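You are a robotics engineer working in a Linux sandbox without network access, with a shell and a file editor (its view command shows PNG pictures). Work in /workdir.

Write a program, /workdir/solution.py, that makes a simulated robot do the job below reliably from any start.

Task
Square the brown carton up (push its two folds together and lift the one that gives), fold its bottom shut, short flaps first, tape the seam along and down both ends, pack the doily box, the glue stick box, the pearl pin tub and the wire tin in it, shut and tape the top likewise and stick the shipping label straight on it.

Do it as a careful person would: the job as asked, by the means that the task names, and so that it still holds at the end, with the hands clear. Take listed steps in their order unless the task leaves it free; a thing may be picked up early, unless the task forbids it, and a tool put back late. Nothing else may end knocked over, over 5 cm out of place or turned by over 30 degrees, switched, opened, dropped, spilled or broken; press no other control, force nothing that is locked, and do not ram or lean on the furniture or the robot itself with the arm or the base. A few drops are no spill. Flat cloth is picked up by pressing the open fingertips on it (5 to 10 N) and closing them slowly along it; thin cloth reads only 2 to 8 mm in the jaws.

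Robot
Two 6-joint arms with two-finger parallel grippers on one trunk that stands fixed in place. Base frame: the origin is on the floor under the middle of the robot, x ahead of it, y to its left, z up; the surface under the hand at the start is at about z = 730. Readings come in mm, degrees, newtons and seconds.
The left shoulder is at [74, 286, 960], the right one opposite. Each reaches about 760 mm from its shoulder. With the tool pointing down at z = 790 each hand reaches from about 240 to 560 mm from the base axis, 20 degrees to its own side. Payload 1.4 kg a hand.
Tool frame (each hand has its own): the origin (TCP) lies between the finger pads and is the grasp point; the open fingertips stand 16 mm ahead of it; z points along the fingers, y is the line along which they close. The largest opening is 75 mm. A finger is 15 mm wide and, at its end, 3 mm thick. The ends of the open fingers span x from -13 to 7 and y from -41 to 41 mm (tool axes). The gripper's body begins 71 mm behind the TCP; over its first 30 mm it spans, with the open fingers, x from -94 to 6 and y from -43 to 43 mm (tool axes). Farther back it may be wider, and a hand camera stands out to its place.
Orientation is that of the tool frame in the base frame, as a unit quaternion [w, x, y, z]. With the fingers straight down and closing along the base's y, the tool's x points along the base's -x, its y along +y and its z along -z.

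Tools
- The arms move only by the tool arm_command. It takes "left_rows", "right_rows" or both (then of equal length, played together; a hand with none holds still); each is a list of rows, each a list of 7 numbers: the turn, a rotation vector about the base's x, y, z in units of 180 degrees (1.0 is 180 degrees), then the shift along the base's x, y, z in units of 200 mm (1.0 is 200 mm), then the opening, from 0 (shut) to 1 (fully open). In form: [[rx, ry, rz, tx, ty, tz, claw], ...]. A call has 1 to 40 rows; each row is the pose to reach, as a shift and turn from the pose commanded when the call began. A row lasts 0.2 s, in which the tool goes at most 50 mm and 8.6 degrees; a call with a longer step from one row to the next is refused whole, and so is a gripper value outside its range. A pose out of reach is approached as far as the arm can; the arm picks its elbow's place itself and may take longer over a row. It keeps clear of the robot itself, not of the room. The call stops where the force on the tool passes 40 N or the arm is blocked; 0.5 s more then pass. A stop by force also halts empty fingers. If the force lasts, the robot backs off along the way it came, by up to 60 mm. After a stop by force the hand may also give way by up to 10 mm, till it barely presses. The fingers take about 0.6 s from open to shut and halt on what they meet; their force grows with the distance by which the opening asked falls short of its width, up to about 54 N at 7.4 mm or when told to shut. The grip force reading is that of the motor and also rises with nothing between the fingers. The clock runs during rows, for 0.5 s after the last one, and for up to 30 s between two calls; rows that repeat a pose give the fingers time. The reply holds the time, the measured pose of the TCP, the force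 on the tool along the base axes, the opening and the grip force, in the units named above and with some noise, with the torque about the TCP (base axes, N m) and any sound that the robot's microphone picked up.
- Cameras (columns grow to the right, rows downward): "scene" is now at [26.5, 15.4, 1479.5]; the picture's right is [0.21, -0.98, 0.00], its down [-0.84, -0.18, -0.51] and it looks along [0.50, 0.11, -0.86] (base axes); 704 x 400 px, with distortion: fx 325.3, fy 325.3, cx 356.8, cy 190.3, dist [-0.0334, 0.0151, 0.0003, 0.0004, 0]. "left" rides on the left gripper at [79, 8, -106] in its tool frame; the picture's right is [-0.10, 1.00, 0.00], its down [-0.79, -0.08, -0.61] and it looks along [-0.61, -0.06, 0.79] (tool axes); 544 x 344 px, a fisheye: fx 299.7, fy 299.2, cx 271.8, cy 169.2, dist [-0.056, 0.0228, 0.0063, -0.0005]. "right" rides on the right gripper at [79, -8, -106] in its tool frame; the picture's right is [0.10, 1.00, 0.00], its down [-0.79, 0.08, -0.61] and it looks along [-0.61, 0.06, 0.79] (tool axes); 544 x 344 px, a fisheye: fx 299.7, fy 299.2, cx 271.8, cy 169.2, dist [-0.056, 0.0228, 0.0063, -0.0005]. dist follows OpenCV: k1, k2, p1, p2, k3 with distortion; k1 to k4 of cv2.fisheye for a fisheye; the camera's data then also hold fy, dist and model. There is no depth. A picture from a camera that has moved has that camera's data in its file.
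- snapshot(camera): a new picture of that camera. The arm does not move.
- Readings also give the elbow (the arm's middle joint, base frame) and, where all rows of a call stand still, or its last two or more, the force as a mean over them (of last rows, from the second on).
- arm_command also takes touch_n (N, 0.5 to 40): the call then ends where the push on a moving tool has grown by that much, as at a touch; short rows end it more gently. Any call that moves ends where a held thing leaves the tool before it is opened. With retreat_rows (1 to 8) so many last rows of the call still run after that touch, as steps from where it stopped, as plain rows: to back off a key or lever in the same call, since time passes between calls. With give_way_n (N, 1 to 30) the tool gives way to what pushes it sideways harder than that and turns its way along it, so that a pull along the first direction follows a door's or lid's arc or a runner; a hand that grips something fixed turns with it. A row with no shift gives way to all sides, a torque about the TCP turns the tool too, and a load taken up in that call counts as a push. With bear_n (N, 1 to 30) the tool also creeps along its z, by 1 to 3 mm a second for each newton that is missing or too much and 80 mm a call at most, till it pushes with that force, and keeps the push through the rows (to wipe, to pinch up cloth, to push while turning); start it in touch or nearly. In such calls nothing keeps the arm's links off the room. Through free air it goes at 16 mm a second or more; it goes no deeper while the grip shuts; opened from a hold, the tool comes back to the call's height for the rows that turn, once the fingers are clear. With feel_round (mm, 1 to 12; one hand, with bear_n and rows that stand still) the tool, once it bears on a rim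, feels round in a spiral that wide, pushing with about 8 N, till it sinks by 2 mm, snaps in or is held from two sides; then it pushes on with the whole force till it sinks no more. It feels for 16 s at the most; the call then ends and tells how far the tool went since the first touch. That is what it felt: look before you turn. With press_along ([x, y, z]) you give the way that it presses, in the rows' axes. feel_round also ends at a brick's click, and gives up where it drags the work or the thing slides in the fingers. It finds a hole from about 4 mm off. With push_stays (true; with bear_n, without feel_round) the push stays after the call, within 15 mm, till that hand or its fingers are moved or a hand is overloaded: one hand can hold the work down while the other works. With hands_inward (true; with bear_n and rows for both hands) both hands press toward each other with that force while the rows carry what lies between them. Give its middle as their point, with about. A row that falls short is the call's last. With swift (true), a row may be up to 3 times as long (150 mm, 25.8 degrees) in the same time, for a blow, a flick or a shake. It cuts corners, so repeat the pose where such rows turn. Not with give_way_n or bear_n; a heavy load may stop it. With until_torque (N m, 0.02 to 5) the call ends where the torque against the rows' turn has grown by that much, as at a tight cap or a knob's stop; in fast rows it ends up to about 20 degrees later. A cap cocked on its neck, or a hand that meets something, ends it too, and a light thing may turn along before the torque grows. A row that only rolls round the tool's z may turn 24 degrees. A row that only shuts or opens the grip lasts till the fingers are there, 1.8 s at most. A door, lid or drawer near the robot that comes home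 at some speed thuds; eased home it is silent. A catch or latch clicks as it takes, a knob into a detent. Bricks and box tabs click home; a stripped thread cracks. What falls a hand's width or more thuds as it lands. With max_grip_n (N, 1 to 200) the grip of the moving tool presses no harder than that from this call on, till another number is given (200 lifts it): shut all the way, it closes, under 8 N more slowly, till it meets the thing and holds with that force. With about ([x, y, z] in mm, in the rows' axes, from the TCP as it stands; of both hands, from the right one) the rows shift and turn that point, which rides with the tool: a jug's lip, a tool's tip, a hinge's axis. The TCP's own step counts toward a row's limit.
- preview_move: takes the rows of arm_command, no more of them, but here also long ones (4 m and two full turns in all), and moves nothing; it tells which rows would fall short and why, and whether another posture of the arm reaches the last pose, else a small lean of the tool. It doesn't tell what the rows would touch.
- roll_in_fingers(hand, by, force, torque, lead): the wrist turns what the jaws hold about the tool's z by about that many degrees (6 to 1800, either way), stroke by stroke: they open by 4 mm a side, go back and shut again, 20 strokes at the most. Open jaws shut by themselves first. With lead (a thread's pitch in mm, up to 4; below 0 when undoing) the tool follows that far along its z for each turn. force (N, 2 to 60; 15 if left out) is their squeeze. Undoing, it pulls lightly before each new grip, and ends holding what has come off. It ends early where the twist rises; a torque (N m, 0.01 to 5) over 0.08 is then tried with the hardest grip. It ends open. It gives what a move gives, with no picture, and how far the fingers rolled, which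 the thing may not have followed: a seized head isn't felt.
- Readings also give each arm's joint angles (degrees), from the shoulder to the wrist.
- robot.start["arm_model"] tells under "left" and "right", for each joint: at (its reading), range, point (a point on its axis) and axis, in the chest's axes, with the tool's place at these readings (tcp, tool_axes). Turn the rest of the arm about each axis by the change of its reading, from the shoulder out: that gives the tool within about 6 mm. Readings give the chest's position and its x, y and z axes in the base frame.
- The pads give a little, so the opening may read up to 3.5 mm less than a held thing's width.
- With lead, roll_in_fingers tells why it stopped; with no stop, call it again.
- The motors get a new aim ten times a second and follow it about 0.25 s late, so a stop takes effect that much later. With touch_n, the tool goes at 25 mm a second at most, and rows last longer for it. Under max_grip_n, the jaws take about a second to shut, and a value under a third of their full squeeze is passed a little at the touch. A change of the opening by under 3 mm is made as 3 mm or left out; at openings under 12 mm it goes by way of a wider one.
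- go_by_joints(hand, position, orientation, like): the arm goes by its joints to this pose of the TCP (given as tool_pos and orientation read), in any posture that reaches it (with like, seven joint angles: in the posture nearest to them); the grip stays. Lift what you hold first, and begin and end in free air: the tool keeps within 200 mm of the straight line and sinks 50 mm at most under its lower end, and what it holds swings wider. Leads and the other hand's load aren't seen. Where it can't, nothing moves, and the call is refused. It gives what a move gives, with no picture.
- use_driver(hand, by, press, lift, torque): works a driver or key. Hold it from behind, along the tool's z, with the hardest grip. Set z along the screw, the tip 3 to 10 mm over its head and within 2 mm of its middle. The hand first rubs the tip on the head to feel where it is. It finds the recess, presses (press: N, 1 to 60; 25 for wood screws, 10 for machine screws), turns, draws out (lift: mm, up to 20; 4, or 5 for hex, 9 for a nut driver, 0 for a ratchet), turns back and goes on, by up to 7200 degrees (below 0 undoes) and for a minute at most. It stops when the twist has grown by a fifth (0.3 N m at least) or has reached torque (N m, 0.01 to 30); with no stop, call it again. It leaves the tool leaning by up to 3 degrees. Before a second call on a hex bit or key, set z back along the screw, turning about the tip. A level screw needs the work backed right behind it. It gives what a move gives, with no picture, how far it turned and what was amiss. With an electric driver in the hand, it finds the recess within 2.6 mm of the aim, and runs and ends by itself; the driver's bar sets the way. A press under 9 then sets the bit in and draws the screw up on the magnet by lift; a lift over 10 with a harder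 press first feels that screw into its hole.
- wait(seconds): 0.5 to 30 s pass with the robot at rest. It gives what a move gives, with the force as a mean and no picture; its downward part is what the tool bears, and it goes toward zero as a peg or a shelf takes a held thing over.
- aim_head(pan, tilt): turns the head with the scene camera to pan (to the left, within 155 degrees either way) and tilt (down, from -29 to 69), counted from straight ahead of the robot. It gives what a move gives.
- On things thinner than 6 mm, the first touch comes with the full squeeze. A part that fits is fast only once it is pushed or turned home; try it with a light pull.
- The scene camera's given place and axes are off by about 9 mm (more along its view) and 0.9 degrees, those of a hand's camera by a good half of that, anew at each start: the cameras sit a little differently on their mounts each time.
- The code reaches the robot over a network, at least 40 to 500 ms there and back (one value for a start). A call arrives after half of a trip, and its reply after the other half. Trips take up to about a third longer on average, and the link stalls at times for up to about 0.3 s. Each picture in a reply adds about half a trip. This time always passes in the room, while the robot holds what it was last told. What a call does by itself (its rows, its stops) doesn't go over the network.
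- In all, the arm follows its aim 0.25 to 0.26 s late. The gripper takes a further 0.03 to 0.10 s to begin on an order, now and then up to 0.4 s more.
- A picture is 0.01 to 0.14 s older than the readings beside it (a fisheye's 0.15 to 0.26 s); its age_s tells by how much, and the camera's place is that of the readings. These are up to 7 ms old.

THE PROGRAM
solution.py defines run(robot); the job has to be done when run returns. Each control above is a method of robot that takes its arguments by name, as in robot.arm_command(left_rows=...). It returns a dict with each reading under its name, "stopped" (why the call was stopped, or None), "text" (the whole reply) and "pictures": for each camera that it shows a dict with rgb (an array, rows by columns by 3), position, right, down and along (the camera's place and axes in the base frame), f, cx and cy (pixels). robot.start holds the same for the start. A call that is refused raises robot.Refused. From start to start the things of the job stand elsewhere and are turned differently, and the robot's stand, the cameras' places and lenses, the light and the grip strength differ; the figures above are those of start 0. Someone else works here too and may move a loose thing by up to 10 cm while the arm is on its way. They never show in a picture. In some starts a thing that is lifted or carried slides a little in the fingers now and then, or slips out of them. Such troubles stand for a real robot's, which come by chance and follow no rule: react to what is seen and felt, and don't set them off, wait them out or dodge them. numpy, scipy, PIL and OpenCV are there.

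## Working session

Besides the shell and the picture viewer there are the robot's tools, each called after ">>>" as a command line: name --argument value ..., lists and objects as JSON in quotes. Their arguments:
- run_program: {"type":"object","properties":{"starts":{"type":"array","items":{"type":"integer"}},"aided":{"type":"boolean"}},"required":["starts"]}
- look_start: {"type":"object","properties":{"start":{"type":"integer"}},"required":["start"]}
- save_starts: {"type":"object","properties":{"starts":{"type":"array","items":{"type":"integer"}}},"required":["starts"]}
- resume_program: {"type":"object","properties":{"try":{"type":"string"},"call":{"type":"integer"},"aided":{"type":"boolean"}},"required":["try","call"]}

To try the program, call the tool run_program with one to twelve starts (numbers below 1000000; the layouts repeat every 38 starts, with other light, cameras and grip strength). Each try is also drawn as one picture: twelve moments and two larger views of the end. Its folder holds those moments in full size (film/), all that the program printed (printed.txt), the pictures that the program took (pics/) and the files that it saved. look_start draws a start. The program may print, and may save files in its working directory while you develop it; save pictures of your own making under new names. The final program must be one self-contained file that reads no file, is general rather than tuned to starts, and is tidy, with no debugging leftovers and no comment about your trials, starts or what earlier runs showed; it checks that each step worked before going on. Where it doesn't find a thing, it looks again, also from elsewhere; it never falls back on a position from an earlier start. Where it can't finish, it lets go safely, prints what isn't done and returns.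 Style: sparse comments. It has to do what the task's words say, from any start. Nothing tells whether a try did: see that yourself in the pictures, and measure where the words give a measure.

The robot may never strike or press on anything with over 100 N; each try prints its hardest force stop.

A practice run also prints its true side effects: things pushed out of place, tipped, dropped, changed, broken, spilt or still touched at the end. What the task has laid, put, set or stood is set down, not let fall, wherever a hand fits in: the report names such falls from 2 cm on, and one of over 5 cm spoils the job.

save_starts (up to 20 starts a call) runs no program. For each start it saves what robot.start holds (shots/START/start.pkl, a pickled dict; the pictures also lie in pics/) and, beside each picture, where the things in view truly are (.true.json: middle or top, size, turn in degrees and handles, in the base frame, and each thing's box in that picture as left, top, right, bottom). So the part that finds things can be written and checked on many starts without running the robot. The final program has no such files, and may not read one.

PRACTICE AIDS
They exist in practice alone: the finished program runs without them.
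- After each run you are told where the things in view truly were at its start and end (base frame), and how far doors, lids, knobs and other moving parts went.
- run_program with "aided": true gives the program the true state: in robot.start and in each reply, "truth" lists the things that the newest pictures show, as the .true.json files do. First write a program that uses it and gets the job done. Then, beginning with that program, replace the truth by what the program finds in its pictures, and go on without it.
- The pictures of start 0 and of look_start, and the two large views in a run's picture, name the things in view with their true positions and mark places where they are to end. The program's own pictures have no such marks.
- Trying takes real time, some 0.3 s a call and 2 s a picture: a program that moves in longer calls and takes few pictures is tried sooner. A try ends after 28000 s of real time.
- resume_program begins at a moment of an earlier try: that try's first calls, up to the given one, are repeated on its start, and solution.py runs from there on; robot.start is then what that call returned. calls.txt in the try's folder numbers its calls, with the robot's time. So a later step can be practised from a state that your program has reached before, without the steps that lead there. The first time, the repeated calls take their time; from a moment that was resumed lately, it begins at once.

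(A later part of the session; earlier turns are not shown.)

```bash
cd /workdir/dev; cat main.py
```

```text
from pack import *


class Job(Folder, Taper, Packer, Labeller):
    def __init__(self, rig):
        super().__init__(rig, Eyes(rig))
        self.carton = None  # its place and skew when last seen
        self.gun_home = self.gun_park = None

    def attempt(self, step, *args, times=4):
        """Runs a step again, from a fresh look, as often as it is upset."""
        for _ in range(times):
            try:
                return step(*args)
            except Upset as upset:
                reason = str(upset)
                self.withdraw()
        raise Stuck(reason)

    def withdraw(self):
        """Puts down what is held, frees the fingers and brings both hands home."""
        rig = self.rig
        for _ in range(3):
            try:
                rig.wait(1.5)
                if self.held and rig.opening(HAND_FOR[self.held[0]]) > SIZE[self.held[0]][1] - 8:
                    h, (c, way) = HAND_FOR[self.held[0]], self.eyes.places[self.held[0]]
                    p, R = self.holding(c, way)
                    rig.follow({h: [rig.eased(h, p + Z * max(25, rig.aim[h][0][2] - p[2]), R), (p + Z * 25, R)]})
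                    self.set_down(c, way, 25)
                self.held = None
                if self.hold and rig.opening('right') > 10:
                    rig.rise('right', 80)
                    self.park_gun()
                self.hold_gun(None)
                rig.follow({h: [(*rig.pose(h), min(75, rig.opening(h) + 12))] * 2 for h in HANDS}, max_grip_n=200)
                rig.follow({h: [(rig.aim[h][0] + Z * 30 - rig.aim[h][1][:, 2] * 25, rig.aim[h][1])] if rig.aim[h][0][2] < 990
                            else [rig.aim[h]] for h in HANDS}, step=12)
                return self.home()
            except Upset:
                continue

    def fitted(self, shape, view, loose=()):
        """A shape of the carton fitted to the picture, near its last place or else wherever there is card."""
        eyes = self.eyes
        found = eyes.carton(shape, [self.carton], loose, view)
        if found[4] < 0.6:
            c, yaw, skew = self.carton
            middle = corners(shape(*self.carton, *[loose][:len(loose) > 0])).mean(0)
            blobs = [at for at, _ in view.blobs('card', middle[2] - TABLE, 1500) if eyes.on_table(at)]
            for at in blobs:
                guesses = [(c + (at - middle) * [1, 1, 0], yaw + more, skew) for more in (-30, 0, 30)]
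                guesses += [(c, yaw, other) for other in (2, 30, 80) if shape is lying]
                found = max(found, eyes.carton(shape, guesses, loose, view), key=lambda fit: fit[4])
        return found

    def see(self, shape, loose=()):
        """Looks whether the carton has this shape, and keeps its place if so."""
        found = self.fitted(shape, self.eyes.look(), loose)
        if found[4] < 0.45:
            return None
        self.carton = found[:3]
        return found

    def standing(self, level, flaps, goal=None):
        """Where the upright carton is; it is brought to the goal first if it stands far from that."""
        for _ in range(3):
            found = self.see(lambda c, yaw, skew, flaps: upright(c, yaw, skew, level, flaps), flaps)
            if not found:
                raise Stuck("the carton doesn't stand as it should")
            c, yaw, skew = self.carton
            self.eyes.places[CARTON] = c, yaw
            if goal is None or (apart((c, yaw), (goal, YAW)) < (vec(15, 6) if goal is FINISH else vec(26, 9))).all():
                return found
            self.slide(c, yaw, goal, level - 40, lambda: self.eyes.expect(lambda *at: upright(*at, level, flaps), c, yaw, skew))
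            self.carton = goal, YAW, skew
            self.home()
        raise Upset("the carton can't be brought to its place")

    def at_packing(self, name):
        """The prisms that will stand about when this item is packed."""
        gone = list(BED)[:list(BED).index(name) + 1]
        gun = prisms(GUN, *self.gun_park or self.gun_home)
        return np.vstack([self.eyes.blocks(*gone, GUN, FLAT, CARTON), gun, prisms(CARTON, PACKING, YAW)])

    def make_way(self, zone, gather=False):
        """Moves the items out of the zone; with gather, also those that couldn't be taken from straight above."""
        eyes = self.eyes
        items = [name for name in SIZE if name in eyes.places]
        eyes.survey(items)
        for last in (False, True):
            for name in sorted(items, key=lambda name: eyes.places[name][0][0]):
                inside = gaps(footprint(prisms(name, *eyes.places[name])), zone).min() < 10
                if inside or gather and not self.grasps(name, *eyes.places[name], UPRIGHT, self.at_packing(name)):
                    if not self.relocate(name, zone, self.at_packing(name)) and inside and last:
                        raise Stuck(f"the {name} can't be moved out of the way")

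    def get_ready(self):
        eyes = self.eyes
        self.home()
        eyes.survey([FLAT])
        eyes.calibrate()
        eyes.survey([FLAT, GUN, LABEL, POSTER, *SIZE])
        self.gun_home = eyes.places[GUN]
        self.carton = *eyes.places[FLAT], 2.0

    def squaring_place(self):
        """Near the usual one, with room for the hands beside what must stay where it is."""
        fixed = footprint(self.eyes.blocks(FLAT, *SIZE))
        spots = [(SQUARING[0] + vec(x, y, 0), SQUARING[1] + more) for x in (0, -12, 12) for y in range(0, 121, 10) for more in (0, -6, 6)]
        return max(spots, key=lambda at: 4 * min(gaps(fixed, squaring_zone(*at, 58)).min(), 14) - np.dot(apart(at, SQUARING), (0.3, 1)))

    def square(self):
        eyes = self.eyes
        for _ in range(5):
            if not self.see(lying):
                raise Stuck("the carton doesn't lie as it should")
            c, yaw, skew = self.carton
            eyes.places[FLAT] = c, yaw
            if skew > 55:
                return
            goal = self.squaring_place()
            way = [prisms(FLAT, c + (goal[0] - c) * t, yaw + (goal[1] - yaw) * t) for t in (0.25, 0.5, 0.75)]
            self.make_way(np.vstack([*way, squaring_zone(*goal, 35), turning_zone()]))
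            if (apart((c, yaw), goal) < vec(16, 6)).all():
                self.square_up(c, yaw)
                self.carton = c, yaw, 80.0
            else:
                self.slide_flat(c, yaw, *goal)
                self.carton = *goal, 2.0
            self.home()
        raise Stuck("the carton can't be squared up")

    def stand(self):
        self.eyes.places.pop(FLAT, None)
        if self.see(lying):
            c, yaw, skew = self.carton
            self.stand_up(c, yaw, TALL, BENCH, lambda: self.eyes.expect(lying, c, yaw, skew))
            self.home()
        self.carton = BENCH, YAW, 85.0
        self.standing(TALL, OPEN)

    def shut_flaps(self, level, goal):
        self.shut(*self.standing(level, OPEN, goal)[:3], level)
        self.home()
        self.carton = *self.carton[:2], 90.0
        self.standing(level, SPRUNG)

    def park(self):
        """Gets the gun to lie, out of the carton's way, so that it can be taken with the grip for taping."""
        eyes = self.eyes
        for _ in range(6):
            gun, lie = eyes.find(GUN), eyes.lies[GUN]
            fixed = eyes.blocks(GUN, *SIZE)
            if self.gun_park and (apart(gun, self.gun_park) < vec(18, 6)).all():
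                if lie == GUN:
                    return
                self.take_gun(FLIPPING_GRIP)
                self.flip_gun(gun[1])
                self.lay_gun(self.gun_park)
            elif grips := self.gun_grips(gun, lie, fixed):
                self.gun_park, grip = self.parking(self.gun_park or gun, grips)
                hands = under([gun_grip(gun, grip), gun_grip(self.gun_park, TAPING_GRIP)], 35)
                self.make_way(np.vstack([prisms(GUN, *self.gun_park), prisms(lie, *self.gun_park), hands, turning_zone()]), gather=True)
                self.take_gun(grip)
                self.carry_gun(self.gun_park)
                self.lay_gun(self.gun_park)
            elif plan := self.drag_plan(GUN, vec(*prisms(lie, *gun)[1, :2], TABLE + 57), lambda *at: self.gun_grips(at, lie, fixed), fixed):
                way = [prisms(lie, gun[0] + plan[-1] * t, gun[1]) for t in np.linspace(0.2, 1, 5)]
                self.make_way(np.vstack([*way, turning_zone()]))
                self.drag(GUN, *plan)
            else:
                break
            self.home()
        raise Stuck("the tape gun can't be got at")

    def park_gun(self):
        p, R = gun_grip(self.gun_park, self.hold)
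        self.rig.move('right', *self.rig.eased('right', p + Z * 200, R, 6), carrying=True)
        self.lay_gun(self.gun_park)

    def tape_seam(self, level, goal):
        self.standing(level, SPRUNG)
        self.park()
        c, yaw, _, flaps, _ = self.standing(level, SPRUNG, goal)
        self.take_gun(TAPING_GRIP)
        self.tape(c, yaw, level, flaps)
        self.home('left')
        self.park_gun()
        self.home()
        if min(self.taped(*self.standing(level, SHUT)[:2], level)) < 0.75:
            raise Upset("the tape doesn't run along the whole seam and down both ends")

    def turn_over(self):
        eyes = self.eyes

        def on_end(*at):
            return upright(*at, TALL, SHUT)

        for _ in range(10):
            view = eyes.look()
            (c, yaw, skew, _, agreement), shape = max(((self.fitted(shape, view), shape) for shape in (on_end, tipped)),
                                                      key=lambda fit: fit[0][4])
            if agreement < 0.45:
                raise Stuck("the carton doesn't stand as it should")
            self.carton = c, yaw, skew
            if shape is on_end and seam_share(view, c, yaw, TALL) < 0.5:
                return
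            check = partial(eyes.expect, shape, c, yaw, skew)
            due, height = (BENCH, 105) if shape is on_end else (HALFWAY, 73)
            if (apart((c, yaw), (due, YAW)) > vec(26, 9)).any():
                self.slide(c, yaw, due, height, check)
            elif shape is on_end:
                self.tip(c, yaw, check)
                due = HALFWAY
            else:
                self.stand_up(c, yaw, LOW, PACKING, check)
                due = PACKING
            self.carton = due, YAW, 90.0
            self.home()
        raise Stuck("the carton can't be turned over")

    def pack(self, name):
        eyes = self.eyes
        c, yaw, skew = self.standing(LOW, OPEN, PACKING)[:3]
        for _ in range(3):
            eyes.survey([name])
            if ways := self.grasps(name, *eyes.places[name], UPRIGHT, eyes.blocks(name)):
                break
            self.relocate(name, prisms(CARTON, c, yaw), eyes.blocks(name))
        else:
            raise Stuck(f"the {name} can't be taken from above")
        self.take(name, *ways[0])
        self.stow(c, yaw, lambda: eyes.expect(lambda *at: upright(*at, LOW, OPEN), c, yaw, skew))
        packed = self.packed(name, c, yaw)
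        self.home()
        if not packed:
            raise Upset(f"the {name} isn't in the carton")
        del eyes.places[name]

    def return_gun(self):
        eyes = self.eyes
        self.park()
        blocks = eyes.blocks(GUN)
        for grip in self.gun_grips(eyes.places[GUN], GUN, blocks):
            if self.gun_fits(self.gun_home, grip, blocks) >= 0:
                self.take_gun(grip)
                self.carry_gun(self.gun_home)
                self.lay_gun(self.gun_home)
                self.home()
                if (apart(eyes.find(GUN), self.gun_home) > vec(25, 12)).any():
                    raise Upset("the tape gun isn't back at its place")
                return

    def label(self):
        c, yaw = self.standing(LOW, SHUT, FINISH)[:2]
        self.eyes.find(LABEL)
        self.lay_label(c, yaw, self.take_label())
        self.home()
        self.label_seen(*self.standing(LOW, SHUT)[:2])

    def steps(self):
        return [('finding the things', self.get_ready),
                ('squaring the carton up', self.square),
                ('standing the carton up', self.stand),
                ('folding the bottom shut', self.shut_flaps, TALL, BENCH),
                ('getting the tape gun ready', self.park),
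                ('taping the bottom', self.tape_seam, TALL, BENCH),
                ('turning the carton over', self.turn_over),
                *((f'packing the {name}', self.pack, name) for name in BED),
                ('folding the top shut', self.shut_flaps, LOW, FINISH),
                ('taping the top', self.tape_seam, LOW, FINISH),
                ('putting the tape gun back', self.return_gun),
                ('sticking the label on', self.label)]


def run(robot):
    job = Job(Rig(robot))
    steps = job.steps()
    for k, (_, *step) in enumerate(steps):
        try:
            job.attempt(*step)
        except (Stuck, robot.Refused) as reason:
            job.withdraw()
            print(f'Stopped: {reason}. Not done:', ', '.join(step[0] for step in steps[k:]))
            return
    print('The carton is packed, taped and labelled.')
```

```bash
cd /workdir/dev; cat eyes.py; cat dbg.py | head -150
```

```text
from shapes import *

HOME = {'left': (vec(280, 410, 1000), down(0, 15)), 'right': (vec(270, -440, 1000), down(0, 15))}
AHEAD = (0, 60)
ARM_SPREAD = vec(1.2, 0.6, 1, 3, 2, 2, 9, 9, 4, 0.5, 0.5, 1)
LENS_SPREAD = {'scene': vec(9, 9, 12, 0.9, 0.9, 0.9), 'left': vec(5, 5, 6, 0.5, 0.5, 0.5), 'right': vec(5, 5, 6, 0.5, 0.5, 0.5)}
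POSTURES = {
    'left': ((350, 140, 890, 20, -25, -40), (260, -90, 870, 10, 10, -45), (250, -90, 950, -5, 5, -20),
             (300, 90, 850, -60, 30, 0), (370, -120, 850, -80, 50, -10), (380, 140, 870, -80, 25, -15),
             (410, 30, 870, -85, -20, 40), (380, 20, 860, -65, 55, 30)),
    'right': ((360, -110, 850, 35, 55, 25), (330, -210, 880, 30, 10, 25), (260, 150, 920, -45, 35, 45),
              (280, 20, 920, -20, -15, 40), (250, -30, 970, -40, -15, 5), (285, -230, 940, -45, 15, 45),
              (400, -50, 860, -30, 50, 0), (330, -240, 940, 40, 0, -45))}
LEAST_WORTH = {GUN: 0.5, UPTURNED_GUN: 0.38}
OPEN, SPRUNG, SHUT = (0, 0, 0, 0), (90, 90, 50, 50), (90, 90, 90, 90)


def place(x):
    return vec(x[0], x[1], TABLE), float(x[2])


def apart(a, b, period=360):
    """Between two places: the distance and the turn."""
    return vec(np.linalg.norm((a[0] - b[0])[:2]), abs(wrap(a[1] - b[1], period)))


class Eyes:
    def __init__(self, rig):
        self.rig = rig
        self.head = None
        self.tints = {}
        self.places, self.lies, self.doubted = {}, {}, {}
        self.bare = self.extent = np.ones(GRID.shape[:2], bool)
        self.backdrop = False  # where the head's usual picture is brown without the carton

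    def view(self, name):
        cam = self.rig.snap(name)
        if name not in self.tints:
            self.tints[name] = table_tint([cam])
        return View(cam, self.tints[name], self.backdrop if name == 'scene' and self.head == AHEAD else False)

    def look(self, way=AHEAD):
        if way != self.head:
            self.head = way
            self.rig.state = self.rig.robot.aim_head(pan=float(way[0]), tilt=float(way[1]))
        return self.view('scene')

    def on_table(self, points):
        return (room_in(~self.extent)[cells(points)] < 25) & (points[..., 0] > 130)

    def blocks(self, *but):
        return np.vstack([prisms(self.lies.get(name, name), *at) for name, at in self.places.items() if name not in but])

    def map_table(self, view):
        """Finds where the table is bare and how far it extends."""
        bare = cv2.morphologyEx((view.plan(view.table) > 0.5).astype(np.uint8), cv2.MORPH_OPEN, np.ones((3, 3)))
        _, patch = cv2.connectedComponents(bare)
        middle = np.bincount(patch[(np.abs(GRID[..., :2] - (450, -50)) < (170, 350)).all(2) & (bare > 0)])
        self.bare = np.isin(patch, np.flatnonzero(middle > 150))
        hull = cv2.convexHull(cv2.findNonZero(self.bare.astype(np.uint8)))
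        self.extent = cv2.fillConvexPoly(np.zeros_like(bare), hull, 1) > 0

    def find_poster(self, view):
        """The largest pale patch on the table; its long near edge is the poster's foot."""
        brown = cv2.dilate((view.share('card') > 0.3).astype(np.uint8), np.ones((3, 3)))
        own = cv2.convexHull(view.cam.project(footprint(prisms(FLAT, *self.places[FLAT]) + (0, 0, 0, 50, 50, 0, 0))).astype(np.int32))
        self.backdrop = cv2.fillConvexPoly(brown, own, 0) > 0
        pale = view.plan((view.light > 0.8 * view.level) & ~view.table & (np.linalg.norm(view.tint, axis=2) < 0.36)) > 0.5
        pale = cv2.morphologyEx((pale & (room_in(self.extent) > 8)).astype(np.uint8), cv2.MORPH_OPEN, np.ones((3, 3)))
        count, patch, stats, _ = cv2.connectedComponentsWithStats(pale)
        if count > 1 and stats[1:, 4].max() * CELL ** 2 > 15000:
            pts = GRID[patch == 1 + stats[1:, 4].argmax()]
            depth = {yaw: pts @ heading(yaw) - np.percentile(pts @ heading(yaw), 1) for yaw in range(-55, 56)}
            yaw = max(depth, key=lambda yaw: np.sum(np.abs(depth[yaw]) < 8))
            u, v = axes(yaw)
            foot = pts[np.abs(depth[yaw] - 6) < 10]
            self.places[POSTER] = u * (foot @ u).min() + v * ((foot @ v).min() + (foot @ v).max()) / 2 + Z * TABLE, yaw

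    def note(self, view, name):
        """Looks for a thing in a picture and keeps its place and the way it lies."""
        best = 0.0
        for lie in (name, *FALLEN.get(name, ())):
            worth, x = view.locate(lie, self.on_table)
            if best < 0.25 and worth - LEAST_WORTH.get(lie, 0.62) > best:
                best, self.places[name], self.lies[name] = worth - LEAST_WORTH.get(lie, 0.62), place(x), lie
        return best > 0

    def survey(self, names):
        view = self.look()
        self.map_table(view)
        for name in names:
            if name == POSTER:
                self.find_poster(view)
            elif not self.note(view, name):
                self.find(name)

    def find(self, name):
        """With the head first, then with the hands' cameras from above."""
        for way in (AHEAD, (30, 55), (-30, 55)):
            if self.note(self.look(way), name):
                return self.places[name]
        for h, side in (('left', 1), ('right', -1))[::1 if name in (DOILIES, GLUE, LABEL) else -1]:
            for x, y, yaw, pitch in ((420, 280, 0, 5), (470, 130, -20, 0), (330, 300, 0, -25)):
                self.rig.follow({h: [(*self.rig.eased(h, vec(x, y * side, 1030), down(yaw * side, pitch)), 75)]}, step=45)
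                if found := self.note(self.view(h), name):
                    break
            self.rig.follow({h: [HOME[h]]}, step=45)
            if found:
                return self.places[name]
        raise Stuck(f"the {name} can't be found")

    def confirm(self, h, name, trust=0.6):
        """Checks with a hand's camera that a thing is still at its place, and corrects that a little."""
        view = self.view(h)
        c, yaw = self.places[name]
        x = view.refine(self.lies[name], [vec(*c[:2], yaw)])
        right, wrong, area = view.cover(placed(self.lies[name], x)[:2 if name == LABEL else None])
        shift, turned = apart(place(x), (c, yaw))
        if right < 0.12 * area or wrong > 0.3 * right or shift > 16 or turned > 10:
            before, self.doubted[name] = self.doubted.get(name), (c, yaw)
            if before and max(apart(before, (c, yaw), 180)) < 6:  # the head has since seen it there again
                return c, yaw
            raise Upset(f'the {name} has moved')
        self.places[name] = place(vec(*c[:2], yaw) * (1 - trust) + x * trust)
        return self.places[name]

    def calibrate(self):
        """Pictures of the flat carton from many postures tell where the hands and cameras truly are."""
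        rig = self.rig
        c, yaw = self.find(FLAT)
        cams = [self.look(way).cam for way in ((-25, 55), (20, 66), AHEAD)]
        shift = np.clip(c + 70 * heading(yaw) - (380, -80, TABLE), (-5, -70, 0), (50, 60, 0))
        for h in HANDS:
            own = []
            for posture in POSTURES[h]:
                with suppress(Short):
                    rig.move(h, *rig.eased(h, posture[:3] + shift, down(*posture[3:]), 4), 75, step=45, spin=8)
                own.append(rig.snap(h))
            rig.follow({h: [HOME[h]]}, step=45, spin=8)
            self.tints[h] = table_tint(own)
            cams += [View(cam, self.tints[h]).cam for cam in own]
        if max(apart(self.find(FLAT), (c, yaw))) > 4:
            raise Upset('the carton has moved')
        self.solve(cams, c, yaw)

    def solve(self, cams, c, yaw):
        rig = self.rig
        names = ('scene', *HANDS)
        spread = np.concatenate([vec(30, 30, 10), *(LENS_SPREAD[n] for n in names), ARM_SPREAD, ARM_SPREAD])

        def split(x):
            return dict(zip(names, x[3:21].reshape(3, 6))), dict(zip(HANDS, x[21:].reshape(2, 12)))

        def model(x):
            lens, arm = split(x)
            return (lying(c + vec(*x[:2], 0), yaw + x[2], 2.1),
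                    [rig.viewpoint(cam, lens[cam.name], arm.get(cam.name)) for cam in cams])

        x, share = fit(cams, model, np.zeros(45), lambda x: x / spread, (80, 55, 35, 20, 12, 6, 3, 3))
        if share < 0.25:
            raise Upset("the pictures of the carton don't agree")
        rig.lens_error, arm = split(x)
        for h in HANDS:
            rig.kin[h].error = arm[h]
            rig.aim[h] = rig.kin[h].true(*rig.order[h])
        return x, share

    def carton(self, shape, guesses, loose=(), view=None):
        """Fits shape(c, yaw, skew, further values) to the head's picture.

        guesses: (c, yaw, skew) to begin from; loose: the further values as they are expected.
        Returns c, yaw, skew, these values and how well the outline agrees (0 to 1).
        """
        view = view or self.look()

        def model(x):
            return [('card', corners(shape(*place(x), x[3], *([x[4:]] if len(loose) else []))))]

        def cost(x):
            return np.sum((x[4:] - loose) ** 2) / 60 + 50 * max(0, 2 - x[3])

        starts = [vec(*c[:2], yaw, skew, *loose) for c, yaw, skew in guesses]
        x = view.match(model, starts, (8, 8, 5, 6) + (0,) * len(loose), cost)
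        if len(loose):
            x = view.match(model, [x], (2, 2, 1, 2) + (8,) * len(loose), cost)
        pts = model(x)[0][1]
        right, wrong, area = view.inside('card', pts)
        middle = pts.mean(0)
        spill = view.inside('card', middle + (pts - middle) * 1.15)[0] - right
        there = right > 0.25 * area and self.on_table(middle)
        return *place(x), x[3], x[4:], 1 - (wrong + spill) / (0.2 * area) if there else 0.0

    def expect(self, shape, c, yaw, skew, slack=12):
        """Checks, with the hands already near, that the carton is still at its place."""
        view = self.look()
        x = view.match(lambda x: [('card', corners(shape(*place(x), skew)))], [vec(*c[:2], yaw)], (6, 6, 3),
                       lambda x: 2 * np.hypot(*(x[:2] - c[:2])) + 2 * abs(x[2] - yaw))
        if (apart(place(x), (c, yaw)) > vec(slack, slack / 1.5)).any():
            raise Upset('the carton has moved')
        return x
from main import *
import pickle, os, json, glob, sys, time, traceback, inspect
np.set_printoptions(precision=1, suppress=True, linewidth=200)
TRUTH_NAME={UPTURNED_GUN:'teal tape gun',DOILIES:DOILIES,GLUE:GLUE,TUB:TUB,TIN:TIN,GUN:'teal tape gun',LABEL:LABEL,FLAT:'brown carton'}
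class Halt(Exception): pass
LOG=[]
def log(*a,show=False):
    line=' '.join(str(x) for x in a); LOG.append(line)
    if show: print(line)
def where():
    f=[x for x in inspect.stack(0) if x.filename.endswith(('job.py','tape.py','pack.py','main.py','eyes.py'))]
    return '<'.join(f'{x.function}:{x.lineno}' for x in f[:2])
class Spy:
    """Wraps the robot: logs each call, keeps truth."""
    def __init__(s, robot):
        s.r=robot; s.start=robot.start; s.Refused=robot.Refused; s.n=0; s.truth={}; s.fresh=set(); s.time=0; s.peak=0
        s._t(robot.start)
    def _t(s,r):
        if r.get('pictures'): s.fresh={t['name'] for t in r.get('truth',[]) or []}
        for t in r.get('truth',[]) or []: s.truth[t['name']]=t
    def __getattr__(s,name):
        f=getattr(s.r,name)
        def g(**k):
            r=f(**k); s.n+=1; s._t(r); s.time=r.get('time',s.time)
            if r.get('heard'): log(f'  #{s.n} HEARD',r['heard'],where(),show=not set(map(str,np.ravel(r['heard'])))<={'rip','snap'} and 'thud' in str(r['heard']))
            if name not in('snapshot','preview_move','aim_head'):
                hs=[h for h in HANDS if h+'_rows' in k or k.get('hand')==h]
                o={a:b for a,b in k.items() if not a.endswith('_rows') and a not in ('like','position','orientation','hand')}
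                line=f'  #{s.n} {where()} {o if o else ""} '
                for h in hs or HANDS:
                    line+=f"{h[0].upper()} {np.array(r[h+'_tool_pos'])} F{np.array(r[h+'_ft_force'])} o{r[h+'_opening']} "
                known=('left_','right_','chest','head','time','text','truth','pictures','stopped','heard')
                ex={a:b for a,b in r.items() if not a.startswith(known) and 'joints allow' not in a}
                bad=any('out of reach' in a or 'leant' in a for a in r) or bool(r['stopped'] and 'as much as was asked' not in r['stopped'])
                log(line, (r['stopped'] or '').replace('; the commanded pose now lies on the row\'s line, as far along as the tool got',' [line]').replace('the force on the tool changed by as much as was asked','touch'), ex or '',show=bad)
            return r
        return g
def load_cam(path):
    d=json.load(open(path+'.json')); d['rgb']=cv2.imread(path+'.png')[...,::-1]
    return Camera(d,os.path.basename(path).split('_')[1])
def rectify(cam,z,x0,x1,y0,y1,s=2.0,grid=50):
    xs=np.arange(x1,x0,-1/s); ys=np.arange(y1,y0,-1/s)
    P=np.stack([*np.meshgrid(xs,ys,indexing='ij'),np.full((len(xs),len(ys)),z)],-1)
    px=cam.project(P).astype(np.float32)
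    im=cv2.remap(np.ascontiguousarray(cam.rgb[...,::-1]),px[...,0],px[...,1],cv2.INTER_CUBIC)
    if grid:
        ov=im.copy()
        for x in np.arange(math.ceil(x0/grid)*grid,x1,grid):
            r=int((x1-x)*s); cv2.line(ov,(0,r),(im.shape[1],r),(255,255,255),1); cv2.putText(im,str(int(x)),(0,r-2),0,0.4,(0,0,255),1); cv2.putText(ov,str(int(x)),(0,r-2),0,0.4,(0,0,255),1)
        for y in np.arange(math.ceil(y0/grid)*grid,y1,grid):
            c=int((y1-y)*s); cv2.line(ov,(c,0),(c,im.shape[0]),(255,255,255),1); cv2.putText(im,str(int(y)),(c+1,10),0,0.4,(0,0,255),1); cv2.putText(ov,str(int(y)),(c+1,10),0,0.4,(0,0,255),1)
        im=cv2.addWeighted(im,0.6,ov,0.4,0)
    return im
def tile(ims,c):
    H=max(i.shape[0] for i in ims); W=max(i.shape[1] for i in ims); rows=(len(ims)+c-1)//c
    m=np.zeros((rows*H,c*W,3),np.uint8)
    for k,i in enumerate(ims): m[k//c*H:k//c*H+i.shape[0],k%c*W:k%c*W+i.shape[1]]=i
    return m
def carton_state(T):
    o=[]; c=T.get('brown carton')
    if c: o.append(f"c{[round(x) for x in c['centre']]} y{c['yaw']:.0f} t{c['tilt']}")
    for n,t in sorted(T.items()):
        if 'now' in t and abs(t['now'])>1.5 and 'back wall' not in n and 'right wall' not in n: o.append(''.join(w[0] for w in n.split()[2:])+f"={t['now']:.0f}")
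    return ' '.join(o)
def true_carton(T):
    """place as the shapes count it"""
    t=T['brown carton']; skew=T.get('brown carton left wall',{}).get('now',2.0); c=vec(*t['centre'][:2],730); z=t['centre'][2]; yaw=t['yaw']
    if z<745 and t['tilt'] is not None and 'brown carton left top flap' in T and 'brown carton right top flap' in T and skew<20:
        yaw=bearing(np.subtract(T['brown carton right top flap']['centre'],T['brown carton left top flap']['centre']))
    if z<745 or z>865: return c,yaw,skew
    if z<800: return c-heading(yaw+180-skew)*71.75,yaw,180-skew
    return c+heading(yaw+skew)*71.75,yaw,skew
def offline_kin(s=2):
    st=pickle.load(open(f'/workdir/shots/{s}/start.pkl','rb'))
    return {h:Kinematics(st['arm_model'][h],np.array(st['chest position'])) for h in HANDS}
def hand_points(jaws=75):
    g=jaws/2; P=[]
    for s in(-1,1):
        for x,z,t in((7,16,3),(-8,16,3),(-29,-5,10),(-50,-27,16),(-72,-36,19),(-94,-45,23),(-94,-60,23),(7,-60,23),(7,-48,23),(7,-16,13)):
            P+=[(x,s*g,z),(x,s*(g+t),z)]
        P+=[(x,s*43,z) for x in(-94,-44,6) for z in(-60,-82)]
        P+=[(95,s*20,-119),(79,s*20,-103),(79,s*20,-135),(40,0,-117)]
    P+=[(-44+30*math.cos(a),30*math.sin(a),z) for a in np.arange(0,6.2,.785) for z in(-120,-165,-210)]
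    return np.array(P,float)
def plate_clear(p,R,jaws=75):
    P=p+hand_points(jaws)@R.T
    return np.maximum(P[:,0]-160,P[:,2]-862).min()
def arm_spheres(kin,p,R,jaws):
    q,P=kin.solve(p,R)
    if q is None: return None
    _,_,ax,_=kin.forward(q); s,el,j4,w=P; d=unit(w-j4); n=ax[1]; a5=np.cross(d,n)
    L=lambda a,b,k: [a+(b-a)*t for t in np.linspace(0,1,k)]
    o=[(c,33.3) for c in L(w+a5*68+d*5.6,w+d*5.6,3)]+[(c,36) for c in L(j4,el,14)]+[(c,40) for c in L(el,s,10)]+[(el+unit(np.cross(j4-el,n))*25,85)]+[(j4+n*s*12+a5*3.6,43.3) for s in(-1,1)]
    o+=[(c,24) for c in L(w,p+R@vec(-44,0,-100),4)]+[(p+R@vec(a,s*40,-69),5) for a in np.linspace(-87,-3,4) for s in(-1,0,1)]
    o+=[(c,6) for s in(-1,1) for c in L(p+R@vec(0,s*(jaws/2+2),8),p+R@vec(-15,s*(jaws/2+12),-45),3)+[p+R@vec(-50,s*(jaws/2+12),-40),p+R@vec(-84,s*(jaws/2+12),-50)]]
    o+=[(p+R@vec(79,0,-119),16),(p+R@vec(40,0,-117),10),(p+R@vec(-88,0,-100),10)]
    return np.array([a for a,b in o]),np.array([b for a,b in o])
GUN_SPHERES=np.array([(x,-17,0,17) for x in range(-145,-20,20)]+[(36.5+36*math.cos(a),10+36*math.sin(a),z,17) for a in np.arange(0,6.2,.785) for z in(-12,12)]+[(140.5,-49.5,z,13) for z in(-16,16)]+[(105,-30,z,13) for z in(-16,16)])
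def arm_gap(K,left,right,hold=None):
    A=arm_spheres(K['left'],*left);B=arm_spheres(K['right'],*right)
    if A is None or B is None: return -99
    if hold is not None:
        B=np.vstack([B[0],right[0]+(GUN_SPHERES[:,:3]-hold[0])@hold[1]@right[1].T]),np.r_[B[1],GUN_SPHERES[:,3]]
    return (np.linalg.norm(A[0][:,None]-B[0],axis=2)-A[1][:,None]-B[1]).min()

VIEWS={}
def watch(spy):
    """Logs what the eyes find beside the truth."""
    def wrap_(cls,name,after):
        f=getattr(cls,name); f=getattr(f,'plain',f)
        def g(s,*a,**k):
            t=time.process_time()
            try: r=f(s,*a,**k)
            except (Upset,Stuck) as e:
                after(s,a,e,time.process_time()-t); raise
            after(s,a,r,time.process_time()-t); return r
        g.plain=f; setattr(cls,name,g)
    def err(name,at):
        t=spy.truth.get(TRUTH_NAME.get(name))
        if not t: return ''
        c,yaw=(true_carton(spy.truth)[:2] if name==FLAT else (vec(*t['centre']),t['yaw']))
        return f"err {(at[0]-c)[:2]} {0 if name in ROUND else wrap(at[1]-yaw,180):.1f}"+('' if t['name'] in spy.fresh else ' (old)')+(f" TILT {t['tilt']}" if name!=FLAT and (t['tilt'] or 0)>8 and name!=GUN else '')
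    TRACE[:]=[lambda *a: log('  ~',*a)]
    play=getattr(Rig.play,'plain',Rig.play)
    def checked(s,tracks,*a,**k):
        at={h:(*s.aim[h],s.jaws[h]) for h in HANDS}; m=99; gap=pl=999; n=len(next(iter(tracks.values())))
        for i in sorted({*range(0,n,2),n-1}):
            for h,t in tracks.items(): at[h]=t[i]; m=min(m,s.kin[h].margin(*t[i][:2])); pl=min(pl,plate_clear(*t[i]))
            if np.linalg.norm(at['left'][0]-at['right'][0])<450: gap=min(gap,arm_gap(s.kin,at['left'],at['right'],spy.job.hold))
        if m<3 or gap<8 or pl<8: log(f'  ? #{spy.n+1} {where()} margin {m:.0f} gap {gap:.0f} plate {pl:.0f}')
        return play(s,tracks,*a,**k)
    checked.plain=play; Rig.play=checked
    def snap(s,a,cam,dt): VIEWS[spy.n]=dict(name=cam.name,p=cam.p,R=cam.R,truth={k:v for k,v in spy.truth.items() if k in spy.fresh},where=where(),hands={h:(*s.pose(h),s.opening(h)) for h in HANDS})
    wrap_(Rig,'snap',snap)
    wrap_(View,'locate',lambda s,a,r,dt: log(f'@{spy.n} locate {a[0]} worth {r[0]:.2f} {r[1]}',err(a[0],place(r[1])),f'{dt:.1f}s'))
    wrap_(Eyes,'confirm',lambda s,a,r,dt: log(f'@{spy.n} confirm {a[1]}',r if isinstance(r,Exception) else '',err(a[1],s.places[a[1]])))
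    def carton_(s,a,r,dt):
        o=''
        if 'brown carton' in spy.truth:
            c,yaw,sk=true_carton(spy.truth); o=f'err {(r[0]-c)[:2]} {wrap(r[1]-yaw,180):.1f} {r[2]-sk:.1f} | '+carton_state(spy.truth)
        log(f'@{spy.n} carton {r[0][:2]} {r[1]:.1f} skew {r[2]:.1f} {r[3]} agree {r[4]:.2f}',o,f'{dt:.1f}s')
    wrap_(Eyes,'carton',carton_)
    wrap_(Eyes,'expect',lambda s,a,r,dt: log(f'@{spy.n} expect',r if isinstance(r,Exception) else r-vec(*a[1][:2],a[2]),carton_state(spy.truth)))
    wrap_(Eyes,'solve',lambda s,a,r,dt: log(f'@{spy.n} solve',r if isinstance(r,Exception) else f'{r[1]:.2f} {r[0]}',f'{dt:.1f}s'))
    for cls,name in ((Taper,'taped'),(Packer,'packed'),(Labeller,'label_seen'),(Taper,'parking'),(Dragger,'drag_plan'),(Packer,'spot'),(Job,'squaring_place')):
        if hasattr(cls,name): wrap_(cls,name,lambda s,a,r,dt,name=name: log(f'@{spy.n} {name}',np.round(r,2).tolist() if name in('taped','label_seen') and not isinstance(r,Exception) else r,f'{dt:.1f}s',show=name in('taped','label_seen')))
    for cls in (Upset,Stuck):
        def init(s,*a,cls=cls): Exception.__init__(s,*a); log(f'!! #{spy.n} {cls.__name__}',*[str(x)[:110] for x in a],where(),show=True)
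        cls.__init__=init
def state_line(spy):
```

```bash
cd /workdir/dev; sed -n 150,244p dbg.py; cat ../tmp/t_gun.py; cat lg.sh; cat ../solution.py
```

```text
def state_line(spy):
    T=spy.truth; o=carton_state(T)
    if 'brown carton' in T:
        c,yaw,_=true_carton(T); u,v=axes(yaw)
        for n in (*SIZE,LABEL):
            t=T.get(n)
            if t and np.linalg.norm(t['centre'][:2]-c[:2])<110: d=t['centre']-c; o+=f" | {n.split()[0]} {d@u:.0f},{d@v:.0f},{d[2]:.0f} y{wrap(t['yaw']-yaw,180):.0f} t{t['tilt']}"
    return o
def save(job,spy,name):
    rig=job.rig; keep=rig.robot,rig.state; rig.robot=None; rig.state={k:v for k,v in rig.state.items() if k!='pictures'}
    pickle.dump(dict(job=job,n=spy.n,truth=spy.truth),open(f'ck_{name}.pkl','wb')); rig.robot,rig.state=keep
def begin(robot,ck=None):
    spy=Spy(robot); watch(spy)
    if not ck: spy.job=Job(Rig(spy)); return spy,spy.job
    run,name=ck.split('/')
    d=pickle.load(open(run_dir(run)+f'/ck_{name}.pkl','rb'))
    job=spy.job=d['job']; fresh=Job(Rig.__new__(Rig)); job.__dict__={**fresh.__dict__,**job.__dict__}; job.eyes.__dict__={**fresh.eyes.__dict__,**job.eyes.__dict__}; job.rig.robot=spy; job.rig.heard=''
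    if 'left_tool_pos' in robot.start: job.rig.state=robot.start
    spy.n=d['n']; spy.truth={**d['truth'],**spy.truth}
    return spy,job
def finish():
    open('log.txt','w').write('\n'.join(LOG)+'\n'); pickle.dump(VIEWS,open('views.pkl','wb')); LOG.clear(); VIEWS.clear()
def debug_run(robot,ck=None,last=99,brief=False,upset=0,before=None):
    spy,job=begin(robot,ck); first=int(ck.split('/')[1]) if ck else 0
    try:
        if before: before(job)
        if upset:
            rig=job.rig; spy.n=upset
            for h in HANDS: rig.aim[h],rig.order[h],rig.jaws[h]=rig.pose(h),rig.reading(h),rig.opening(h)
            job.withdraw()
        for k,(name,*step) in enumerate(job.steps()):
            if k<first: continue
            save(job,spy,k)
            log(f'== {k} {name} call {spy.n} t{spy.time:.0f} |',state_line(spy),show=not brief)
            if k>last: break
            job.attempt(*step)
        else: log('== done call',spy.n,f't{spy.time:.0f}',state_line(spy),show=True)
    except Stuck: log('STUCK in',k,name,state_line(spy),show=True)
    except Exception: log(traceback.format_exc()[-1500:],show=True)
    finally: finish()
def run_dir(run): return sorted(glob.glob(f'/workdir/runs/{run}_*' if '_' not in run else f'/workdir/runs/{run.replace("_","_start")}'))[-1]
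def old_cam(run,n):
    d=run_dir(run); V=pickle.load(open(d+'/views.pkl','rb')); rec=V[n]
    files=sorted((f for f in glob.glob(f"{d}/pics/*.png") if not os.path.basename(f).startswith('000')),key=lambda f:int(os.path.basename(f).split('_')[0]))
    cam=load_cam(files[len(files)-len(V)+list(V).index(n)][:-4]); cam.p,cam.R=rec['p'],rec['R']; assert cam.name==rec['name']
    return cam,rec
def old_job(run,k=None):
    d=run_dir(run)
    return pickle.load(open(sorted(glob.glob(d+'/ck_*.pkl'),key=os.path.getmtime)[-1] if k is None else f'{d}/ck_{k}.pkl','rb'))['job']
def old_view(run,n):
    """The View of call n of a run, with its calibrated pose and record."""
    cam,rec=old_cam(run,n); tints=old_job(run).eyes.tints
    return View(cam,tints[cam.name] if cam.name in tints else table_tint([cam])),rec

class DryRobot:
    """Follows each command perfectly."""
    Refused=Halt
class DryRig(Rig):
    def __init__(s,start=2,verbose=1):
        s.kin=offline_kin(start); s.aim=dict(HOME); s.jaws={h:75. for h in HANDS}; s.verbose=verbose; s.worst=[99,999,999]; s.state={}; s.robot=None; s.heard=''; s.job=None
    def pose(s,h): return s.aim[h]
    def force(s,h): return Z*0
    def opening(s,h): return s.jaws[h]
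    def wait(s,t): pass
    def play(s,tracks,**o):
        m={h:99 for h in tracks}; gap=999; pl=999
        for i in range(len(next(iter(tracks.values())))):
            for h,t in tracks.items():
                s.aim[h],s.jaws[h]=t[i][:2],t[i][2]; m[h]=min(m[h],s.kin[h].margin(*t[i][:2])); pl=min(pl,plate_clear(*t[i]))
            gap=min(gap,arm_gap(s.kin,*[(*s.aim[h],s.jaws[h]) for h in HANDS],s.job.hold))
        s.worst=[min(s.worst[0],*m.values()),min(s.worst[1],gap),min(s.worst[2],pl)]
        if s.verbose and (s.verbose>1 or min(m.values())<8 or gap<25 or pl<15):
            print('  ',where(),{h[0]:round(v) for h,v in m.items()},'gap',round(gap),'plate',round(pl))
class DryEyes(Eyes):
    def expect(s,*a,**k): pass
    def confirm(s,h,name,trust=0): return s.places[name]
def dry(start=2,verbose=1,press=False):
    rig=DryRig(start,verbose); job=Job(rig); job.eyes=DryEyes(rig); rig.job=job; job.bear=lambda h,f: 0.0
    if not press: job.press=lambda h,p,R,*a: (p,R)
    return job

def spy_gun(pictures=True):
    """After each stroke with the gun: its true pose in the carton's frame."""
    follow=getattr(Rig.follow,'plain',Rig.follow)
    def f(s,paths,*a,**k):
        r=follow(s,paths,*a,**k); spy=s.robot; w=where()
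        if w.startswith(('draw','tape:')) and 'right' in paths and spy.job.hold:
            cam=s.snap('scene'); T=spy.truth; g=T['teal tape gun']; c,yaw,_=true_carton(T); u,v=axes(yaw)
            top=c+Z*((TALL if T['brown carton']['centre'][2]>820 else LOW)+BOARD/2)
            d=vec(*g['handles'][0])-g['centre']; t=math.degrees(math.atan2(-d@u,d[2]))+math.degrees(math.atan2(17,94))*-1
            x=-tilted(Z,-u,t); y=cross(-v,x); at=g['centre']+x*ROLLER[0]+y*ROLLER[1]-top
            p,R=s.pose('right'); G=R@spy.job.hold[1].T; est=p+G@(ROLLER-spy.job.hold[0])-top
            log(f'  g#{spy.n} {w} true {vec(at@u,at@v,at[2])} tilt {t:.0f} side {math.degrees(math.asin(unit(d)@v)):.0f} | est {vec(est@u,est@v,est[2])} tilt {math.degrees(math.atan2(G[:,0]@u,-G[2,0])):.0f} | F{s.force("right")@np.column_stack([u,v,Z])} {s.heard}',show=True); s.heard=''
        return r
    f.plain=follow; Rig.follow=f
import sys; sys.path.insert(0,'/workdir/dev')
from dbg import *
rng=np.random.default_rng(0)
job=old_job('101_12',5); e=job.eyes; job.rig.aim=dict(HOME)
print({k:(v[0][:2],round(v[1])) for k,v in e.places.items()},job.gun_park)
e.lies={n:n for n in e.places}
res=[]; ims=[]
cases=[((762,-341,162.8),GUN),((243,-12,66),UPTURNED_GUN)]
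while len(cases)<int(sys.argv[1]):
    c=vec(*(rng.normal((520,-190),(130,170))),730); yaw=rng.uniform(-180,180); lie=(GUN,UPTURNED_GUN)[rng.integers(2)]
    body=footprint(prisms(lie,c,yaw))
    if gaps(body,e.blocks(GUN,*SIZE)).min()<0 or room_in(e.extent)[cells(c)]<40: continue
    cases.append(((*c[:2],yaw),lie))
for x,lie in cases:
    gun=e.places[GUN]=place(x); e.lies[GUN]=lie; t=time.time()
    fixed=e.blocks(GUN,*SIZE); grips=job.gun_grips(gun,lie,fixed); o=''
    if not grips:
        plan=job.drag_plan(GUN, vec(*prisms(lie, *gun)[1, :2], TABLE + 57), lambda *at: job.gun_grips(at, lie, fixed), fixed)
        o=f'drag {plan[0]} {plan[3][:2]}' if plan else 'NONE'
        if plan: gun=gun[0]+plan[3],gun[1]; grips=job.gun_grips(gun,lie,fixed)
    if grips:
        try:
            park,grip=job.parking(job.gun_park,grips); o+=f' grip {grip[0][0]} {"F" if grip[1][0,0]<0 else "B"} {math.degrees(math.acos(-grip[1][2,2])):.0f} park {park[0][:2]} {park[1]}'
        except Stuck: o+=' NOPARK'
    print(np.round(x),lie[:3],o,f'{time.time()-t:.1f}s')
#!/bin/bash
# lg.sh RUN_START from to [pattern] : log lines between call numbers
d=$(ls -d /workdir/runs/${1/_/_start}); awk -v a=$2 -v b=$3 '{ if (match($0,/[#@][0-9]+/)) n=substr($0,RSTART+1,RLENGTH-1)+0; if (n>=a && n<=b) print }' $d/log.txt | grep -E "${4:-.}" | cut -c1-${W:-200}
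import sys; sys.path.insert(0,'/workdir/dev')
from dbg import *
def run(robot):
    Job.tape_seam=lambda s,*a: (s.standing(TALL,SPRUNG),s.park())
    def before(job):
        job.eyes.lies={n:n for n in job.eyes.places}
        wait=job.rig.wait
        def w(t):
            wait(t)
            if 'flip' in where(): job.rig.snap('scene'); log('   gun',job.rig.robot.truth['teal tape gun'],show=True)
        Rig.wait=lambda s,t: w(t)
    debug_run(robot,'097_5/5',last=5,upset=238,before=before)
```

```bash
cd /workdir/dev; cat vision.py; grep -n "def \|^[A-Z_]* =" shapes.py
```

```text
from room import *


def carton(centre, R, skew=90.0, upper=(0, 0, 0, 0), lower=(0, 0, 0, 0)):
    """The panels as (middle, half sides). R: length, width, tube axis; flaps: left, right, near, far."""
    u, v, w = R.T
    side = tilted(u, v, skew)
    out = tilted(u, v, skew - 90)
    walls = ((-u * LENGTH / 2, -out, side, WIDTH, SHORT_HEIGHT), (u * LENGTH / 2, out, side, WIDTH, SHORT_HEIGHT),
             (-side * WIDTH / 2, -v, u, LENGTH, HEIGHT), (side * WIDTH / 2, v, u, LENGTH, HEIGHT))
    panels = []
    for k, (at, normal, along, length, height) in enumerate(walls):
        middle = centre + at + normal * BOARD / 2
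        panels.append([middle, along * (length / 2 + 0.7), w * (height / 2 + 2.5), normal * BOARD / 2])
        for end, angles in ((w, upper), (-w, lower)):
            d = tilted(end, -normal, angles[k])
            panels.append([middle + end * height / 2 + d * (FLAP + 2.5) / 2, along * (length / 2 - 2.8),
                           d * (FLAP - 2.5) / 2, tilted(normal, end, angles[k]) * BOARD / 2])
    return np.array(panels)


def lying(c, yaw, skew):
    """The tube on its front wall, whose middle is at c."""
    u, v = axes(yaw)
    return carton(c + Z * BOARD + tilted(u, Z, skew) * WIDTH / 2, np.column_stack([u, Z, -v]), skew)


def upright(c, yaw, skew, level, flaps):
    """The carton with its upper hinges at this level."""
    lower = [0 if level == TALL else 90] * 4
    return carton(c + Z * (level - HEIGHT / 2), turn(Z, yaw), skew, flaps, lower)


def tipped(c, yaw, skew):
    """The carton on a long wall, with its shut end away from the robot."""
    u, v = axes(yaw)
    return carton(c + Z * (WIDTH / 2 + BOARD), np.column_stack([u, Z, -v]), skew, lower=[90] * 4)


def corners(panels):
    signs = np.array([(1, a, b, c) for a in (-1, 1) for b in (-1, 1) for c in (-1, 1)])
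    return (signs @ panels).reshape(-1, 3)


def chroma(rgb):
    level = np.log(np.asarray(rgb, np.float32) + 6)
    return np.stack([level[..., 0] - level[..., 1], level[..., 2] - level[..., 1]], -1)


def hits(solids, origin, rays):
    """Distance along each ray to each box (inf for a miss)."""
    inverse = np.linalg.inv(solids[:, 1:])
    o = np.einsum('kj,kji->ki', origin - solids[:, 0], inverse)
    d = np.einsum('nj,kji->nki', rays, inverse) + 1e-12
    a, b = (-1 - o) / d, (1 - o) / d
    enter, leave = np.minimum(a, b).max(2), np.maximum(a, b).min(2)
    return np.where((enter < leave) & (enter > 0), enter, np.inf)


def outline(cam, solids, spacing):
    """Points on the outline of the boxes: their box, place on it, pixel and outward normal."""
    index, local, along = [], [], []
    for k, solid in enumerate(solids):
        for axis in range(3):
            count = int(2 * np.linalg.norm(solid[1 + axis]) / spacing)
            for a, b in ((-1, -1), (-1, 1), (1, -1), (1, 1)):
                for t in (np.arange(count) + 0.5) / max(count, 1) * 2 - 1:
                    index.append(k)
                    local.append([1, *np.roll([t, a, b], axis)])
                    along.append(unit(solid[1 + axis]))
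    index, local = np.array(index), np.array(local)
    pts = np.einsum('ni,nij->nj', local, solids[index])
    px = cam.project(pts)
    tangent = cam.project(pts + np.array(along)) - px
    normal = tangent[:, ::-1] * [1, -1] / (np.linalg.norm(tangent, axis=1)[:, None] + 1e-9)
    size = vec(*cam.rgb.shape[1::-1])
    seen = ((pts - cam.p) @ cam.R[:, 2] > 30) & (px > 4).all(1) & (px < size - 5).all(1)
    index, local, px, normal = index[seen], local[seen], px[seen], normal[seen]
    if not len(px):
        return index, local, px, normal
    free = {s: np.all([np.isinf(hits(solids, cam.p, cam.rays(px + normal * s * d))).all(1) for d in (0.05, 3)], 0) for s in (1, -1)}
    keep = free[1] ^ free[-1]
    return index[keep], local[keep], px[keep], (normal * np.where(free[1], 1, -1)[:, None])[keep]


def find_edges(cam, px, normal, reach):
    """How far along each normal the thing's colour gives way to the table's, and whether it does."""
    d = np.arange(-reach - 4, reach + 4.01, 0.5)
    at = (px[:, None] + normal[:, None] * d[:, None]).astype(np.float32)
    f = cv2.remap(cam.warmth, at[..., 0], at[..., 1], cv2.INTER_LINEAR, borderValue=0.5)
    total = np.cumsum(np.clip(f, -0.1, 1.1), 1)
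    n = f.shape[1] - 16
    inside, outside = (total[:, 5:5 + n] - total[:, 0:n]) / 5, (total[:, 15:15 + n] - total[:, 10:10 + n]) / 5
    score = np.where((inside > 0.68) & (outside < 0.28), inside - outside + 1 - 0.3 * np.abs(d[8:-8]) / reach, 0)
    best = score.argmax(1)
    rows = np.arange(len(px))
    window = f[rows[:, None], best[:, None] + np.arange(1, 16)]
    hi, lo = inside[rows, best][:, None], outside[rows, best][:, None]
    share = np.clip((window - lo) / np.maximum(hi - lo, 0.1), 0, 1)
    return d[best + 8] + (share.sum(1) - 7.5) * 0.5, score[rows, best] > 0


def fit(cams, model, x, prior, reaches=(24, 12, 6, 3, 3), spacing=8.0):
    """model(x) gives the boxes and each camera's pose; prior(x) further residuals. Returns x and the share of good edges."""
    x = np.array(x, float)

    def place(x):
        solids, poses = model(x)
        for cam, (p, R) in zip(cams, poses):
            cam.p, cam.R = p, R
        return solids

    for reach in reaches:
        solids, marks, count = place(x), [], 0
        for cam in cams:
            index, local, px, normal = outline(cam, solids, spacing)
            count += len(px)
            if len(px):
                d, ok = find_edges(cam, px, normal, reach)
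                marks.append((cam, index[ok], local[ok], (px + normal * d[:, None])[ok], normal[ok]))

        def residual(x):
            solids = place(x)
            return np.concatenate([((cam.project(np.einsum('ni,nij->nj', local, solids[index])) - px) * normal).sum(1)
                                   for cam, index, local, px, normal in marks] + [prior(x)])

        r = residual(x)
        n = len(r) - len(prior(x))
        J = np.column_stack([(residual(x + 0.01 * e) - r) / 0.01 for e in np.eye(len(x))])
        step = np.zeros(len(x))
        for scale in np.geomspace(reach, max(0.6, reach / 6), 6):
            w = np.ones(len(r))
            w[:n] = 0.25 / (1 + ((r + J @ step)[:n] / scale) ** 2) ** 2
            step = -np.linalg.solve(J.T @ (J * w[:, None]) + 1e-9 * np.eye(len(x)), J.T @ (r * w))
        x += step
    r = residual(x)[:n]
    fit.last = marks, r, np.linalg.inv(J.T @ (J * w[:, None]) + 1e-9 * np.eye(len(x)))
    return x, np.sum(np.abs(r) < 1.5) / max(count, 1)
4:CELL = 4.0
5:PALE = 0.3  # paper and walls are less brown than this
6:GRID = np.stack(np.meshgrid(np.arange(60, 960, CELL), np.arange(-720, 640, CELL), [TABLE], indexing='ij'), -1)[:, :, 0]
9:def block(x, y, length, width, low, high):
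15:def drum(x, y, radius, low, high):
20:PARTS = {DOILIES: [('pink', block(0, 0, 105, 54, 0, 32))], GLUE: [('purple', block(0, 0, 108, 40, 0, 22))],
28:def placed(name, x):
33:def climb(score, x, steps, finest):
46:def table_tint(cams):
59:def cells(points):
65:def room_in(mask):
73:    def __init__(self, cam, reference, backdrop=False):
85:    def share(self, colour):
105:    def measure(self, colour):
129:    def inside(self, colour, pts):
145:    def cover(self, parts):
148:    def match(self, model, starts, steps, cost=lambda x: 0.0):
150:        def score(x):
157:    def blobs(self, colour, height, least=25):
163:    def plan(self, picture, height=0.0):
169:    def label_starts(self, allowed):
181:    def worth(self, name, x):
190:    def refine(self, name, starts):
193:    def locate(self, name, allowed):
```

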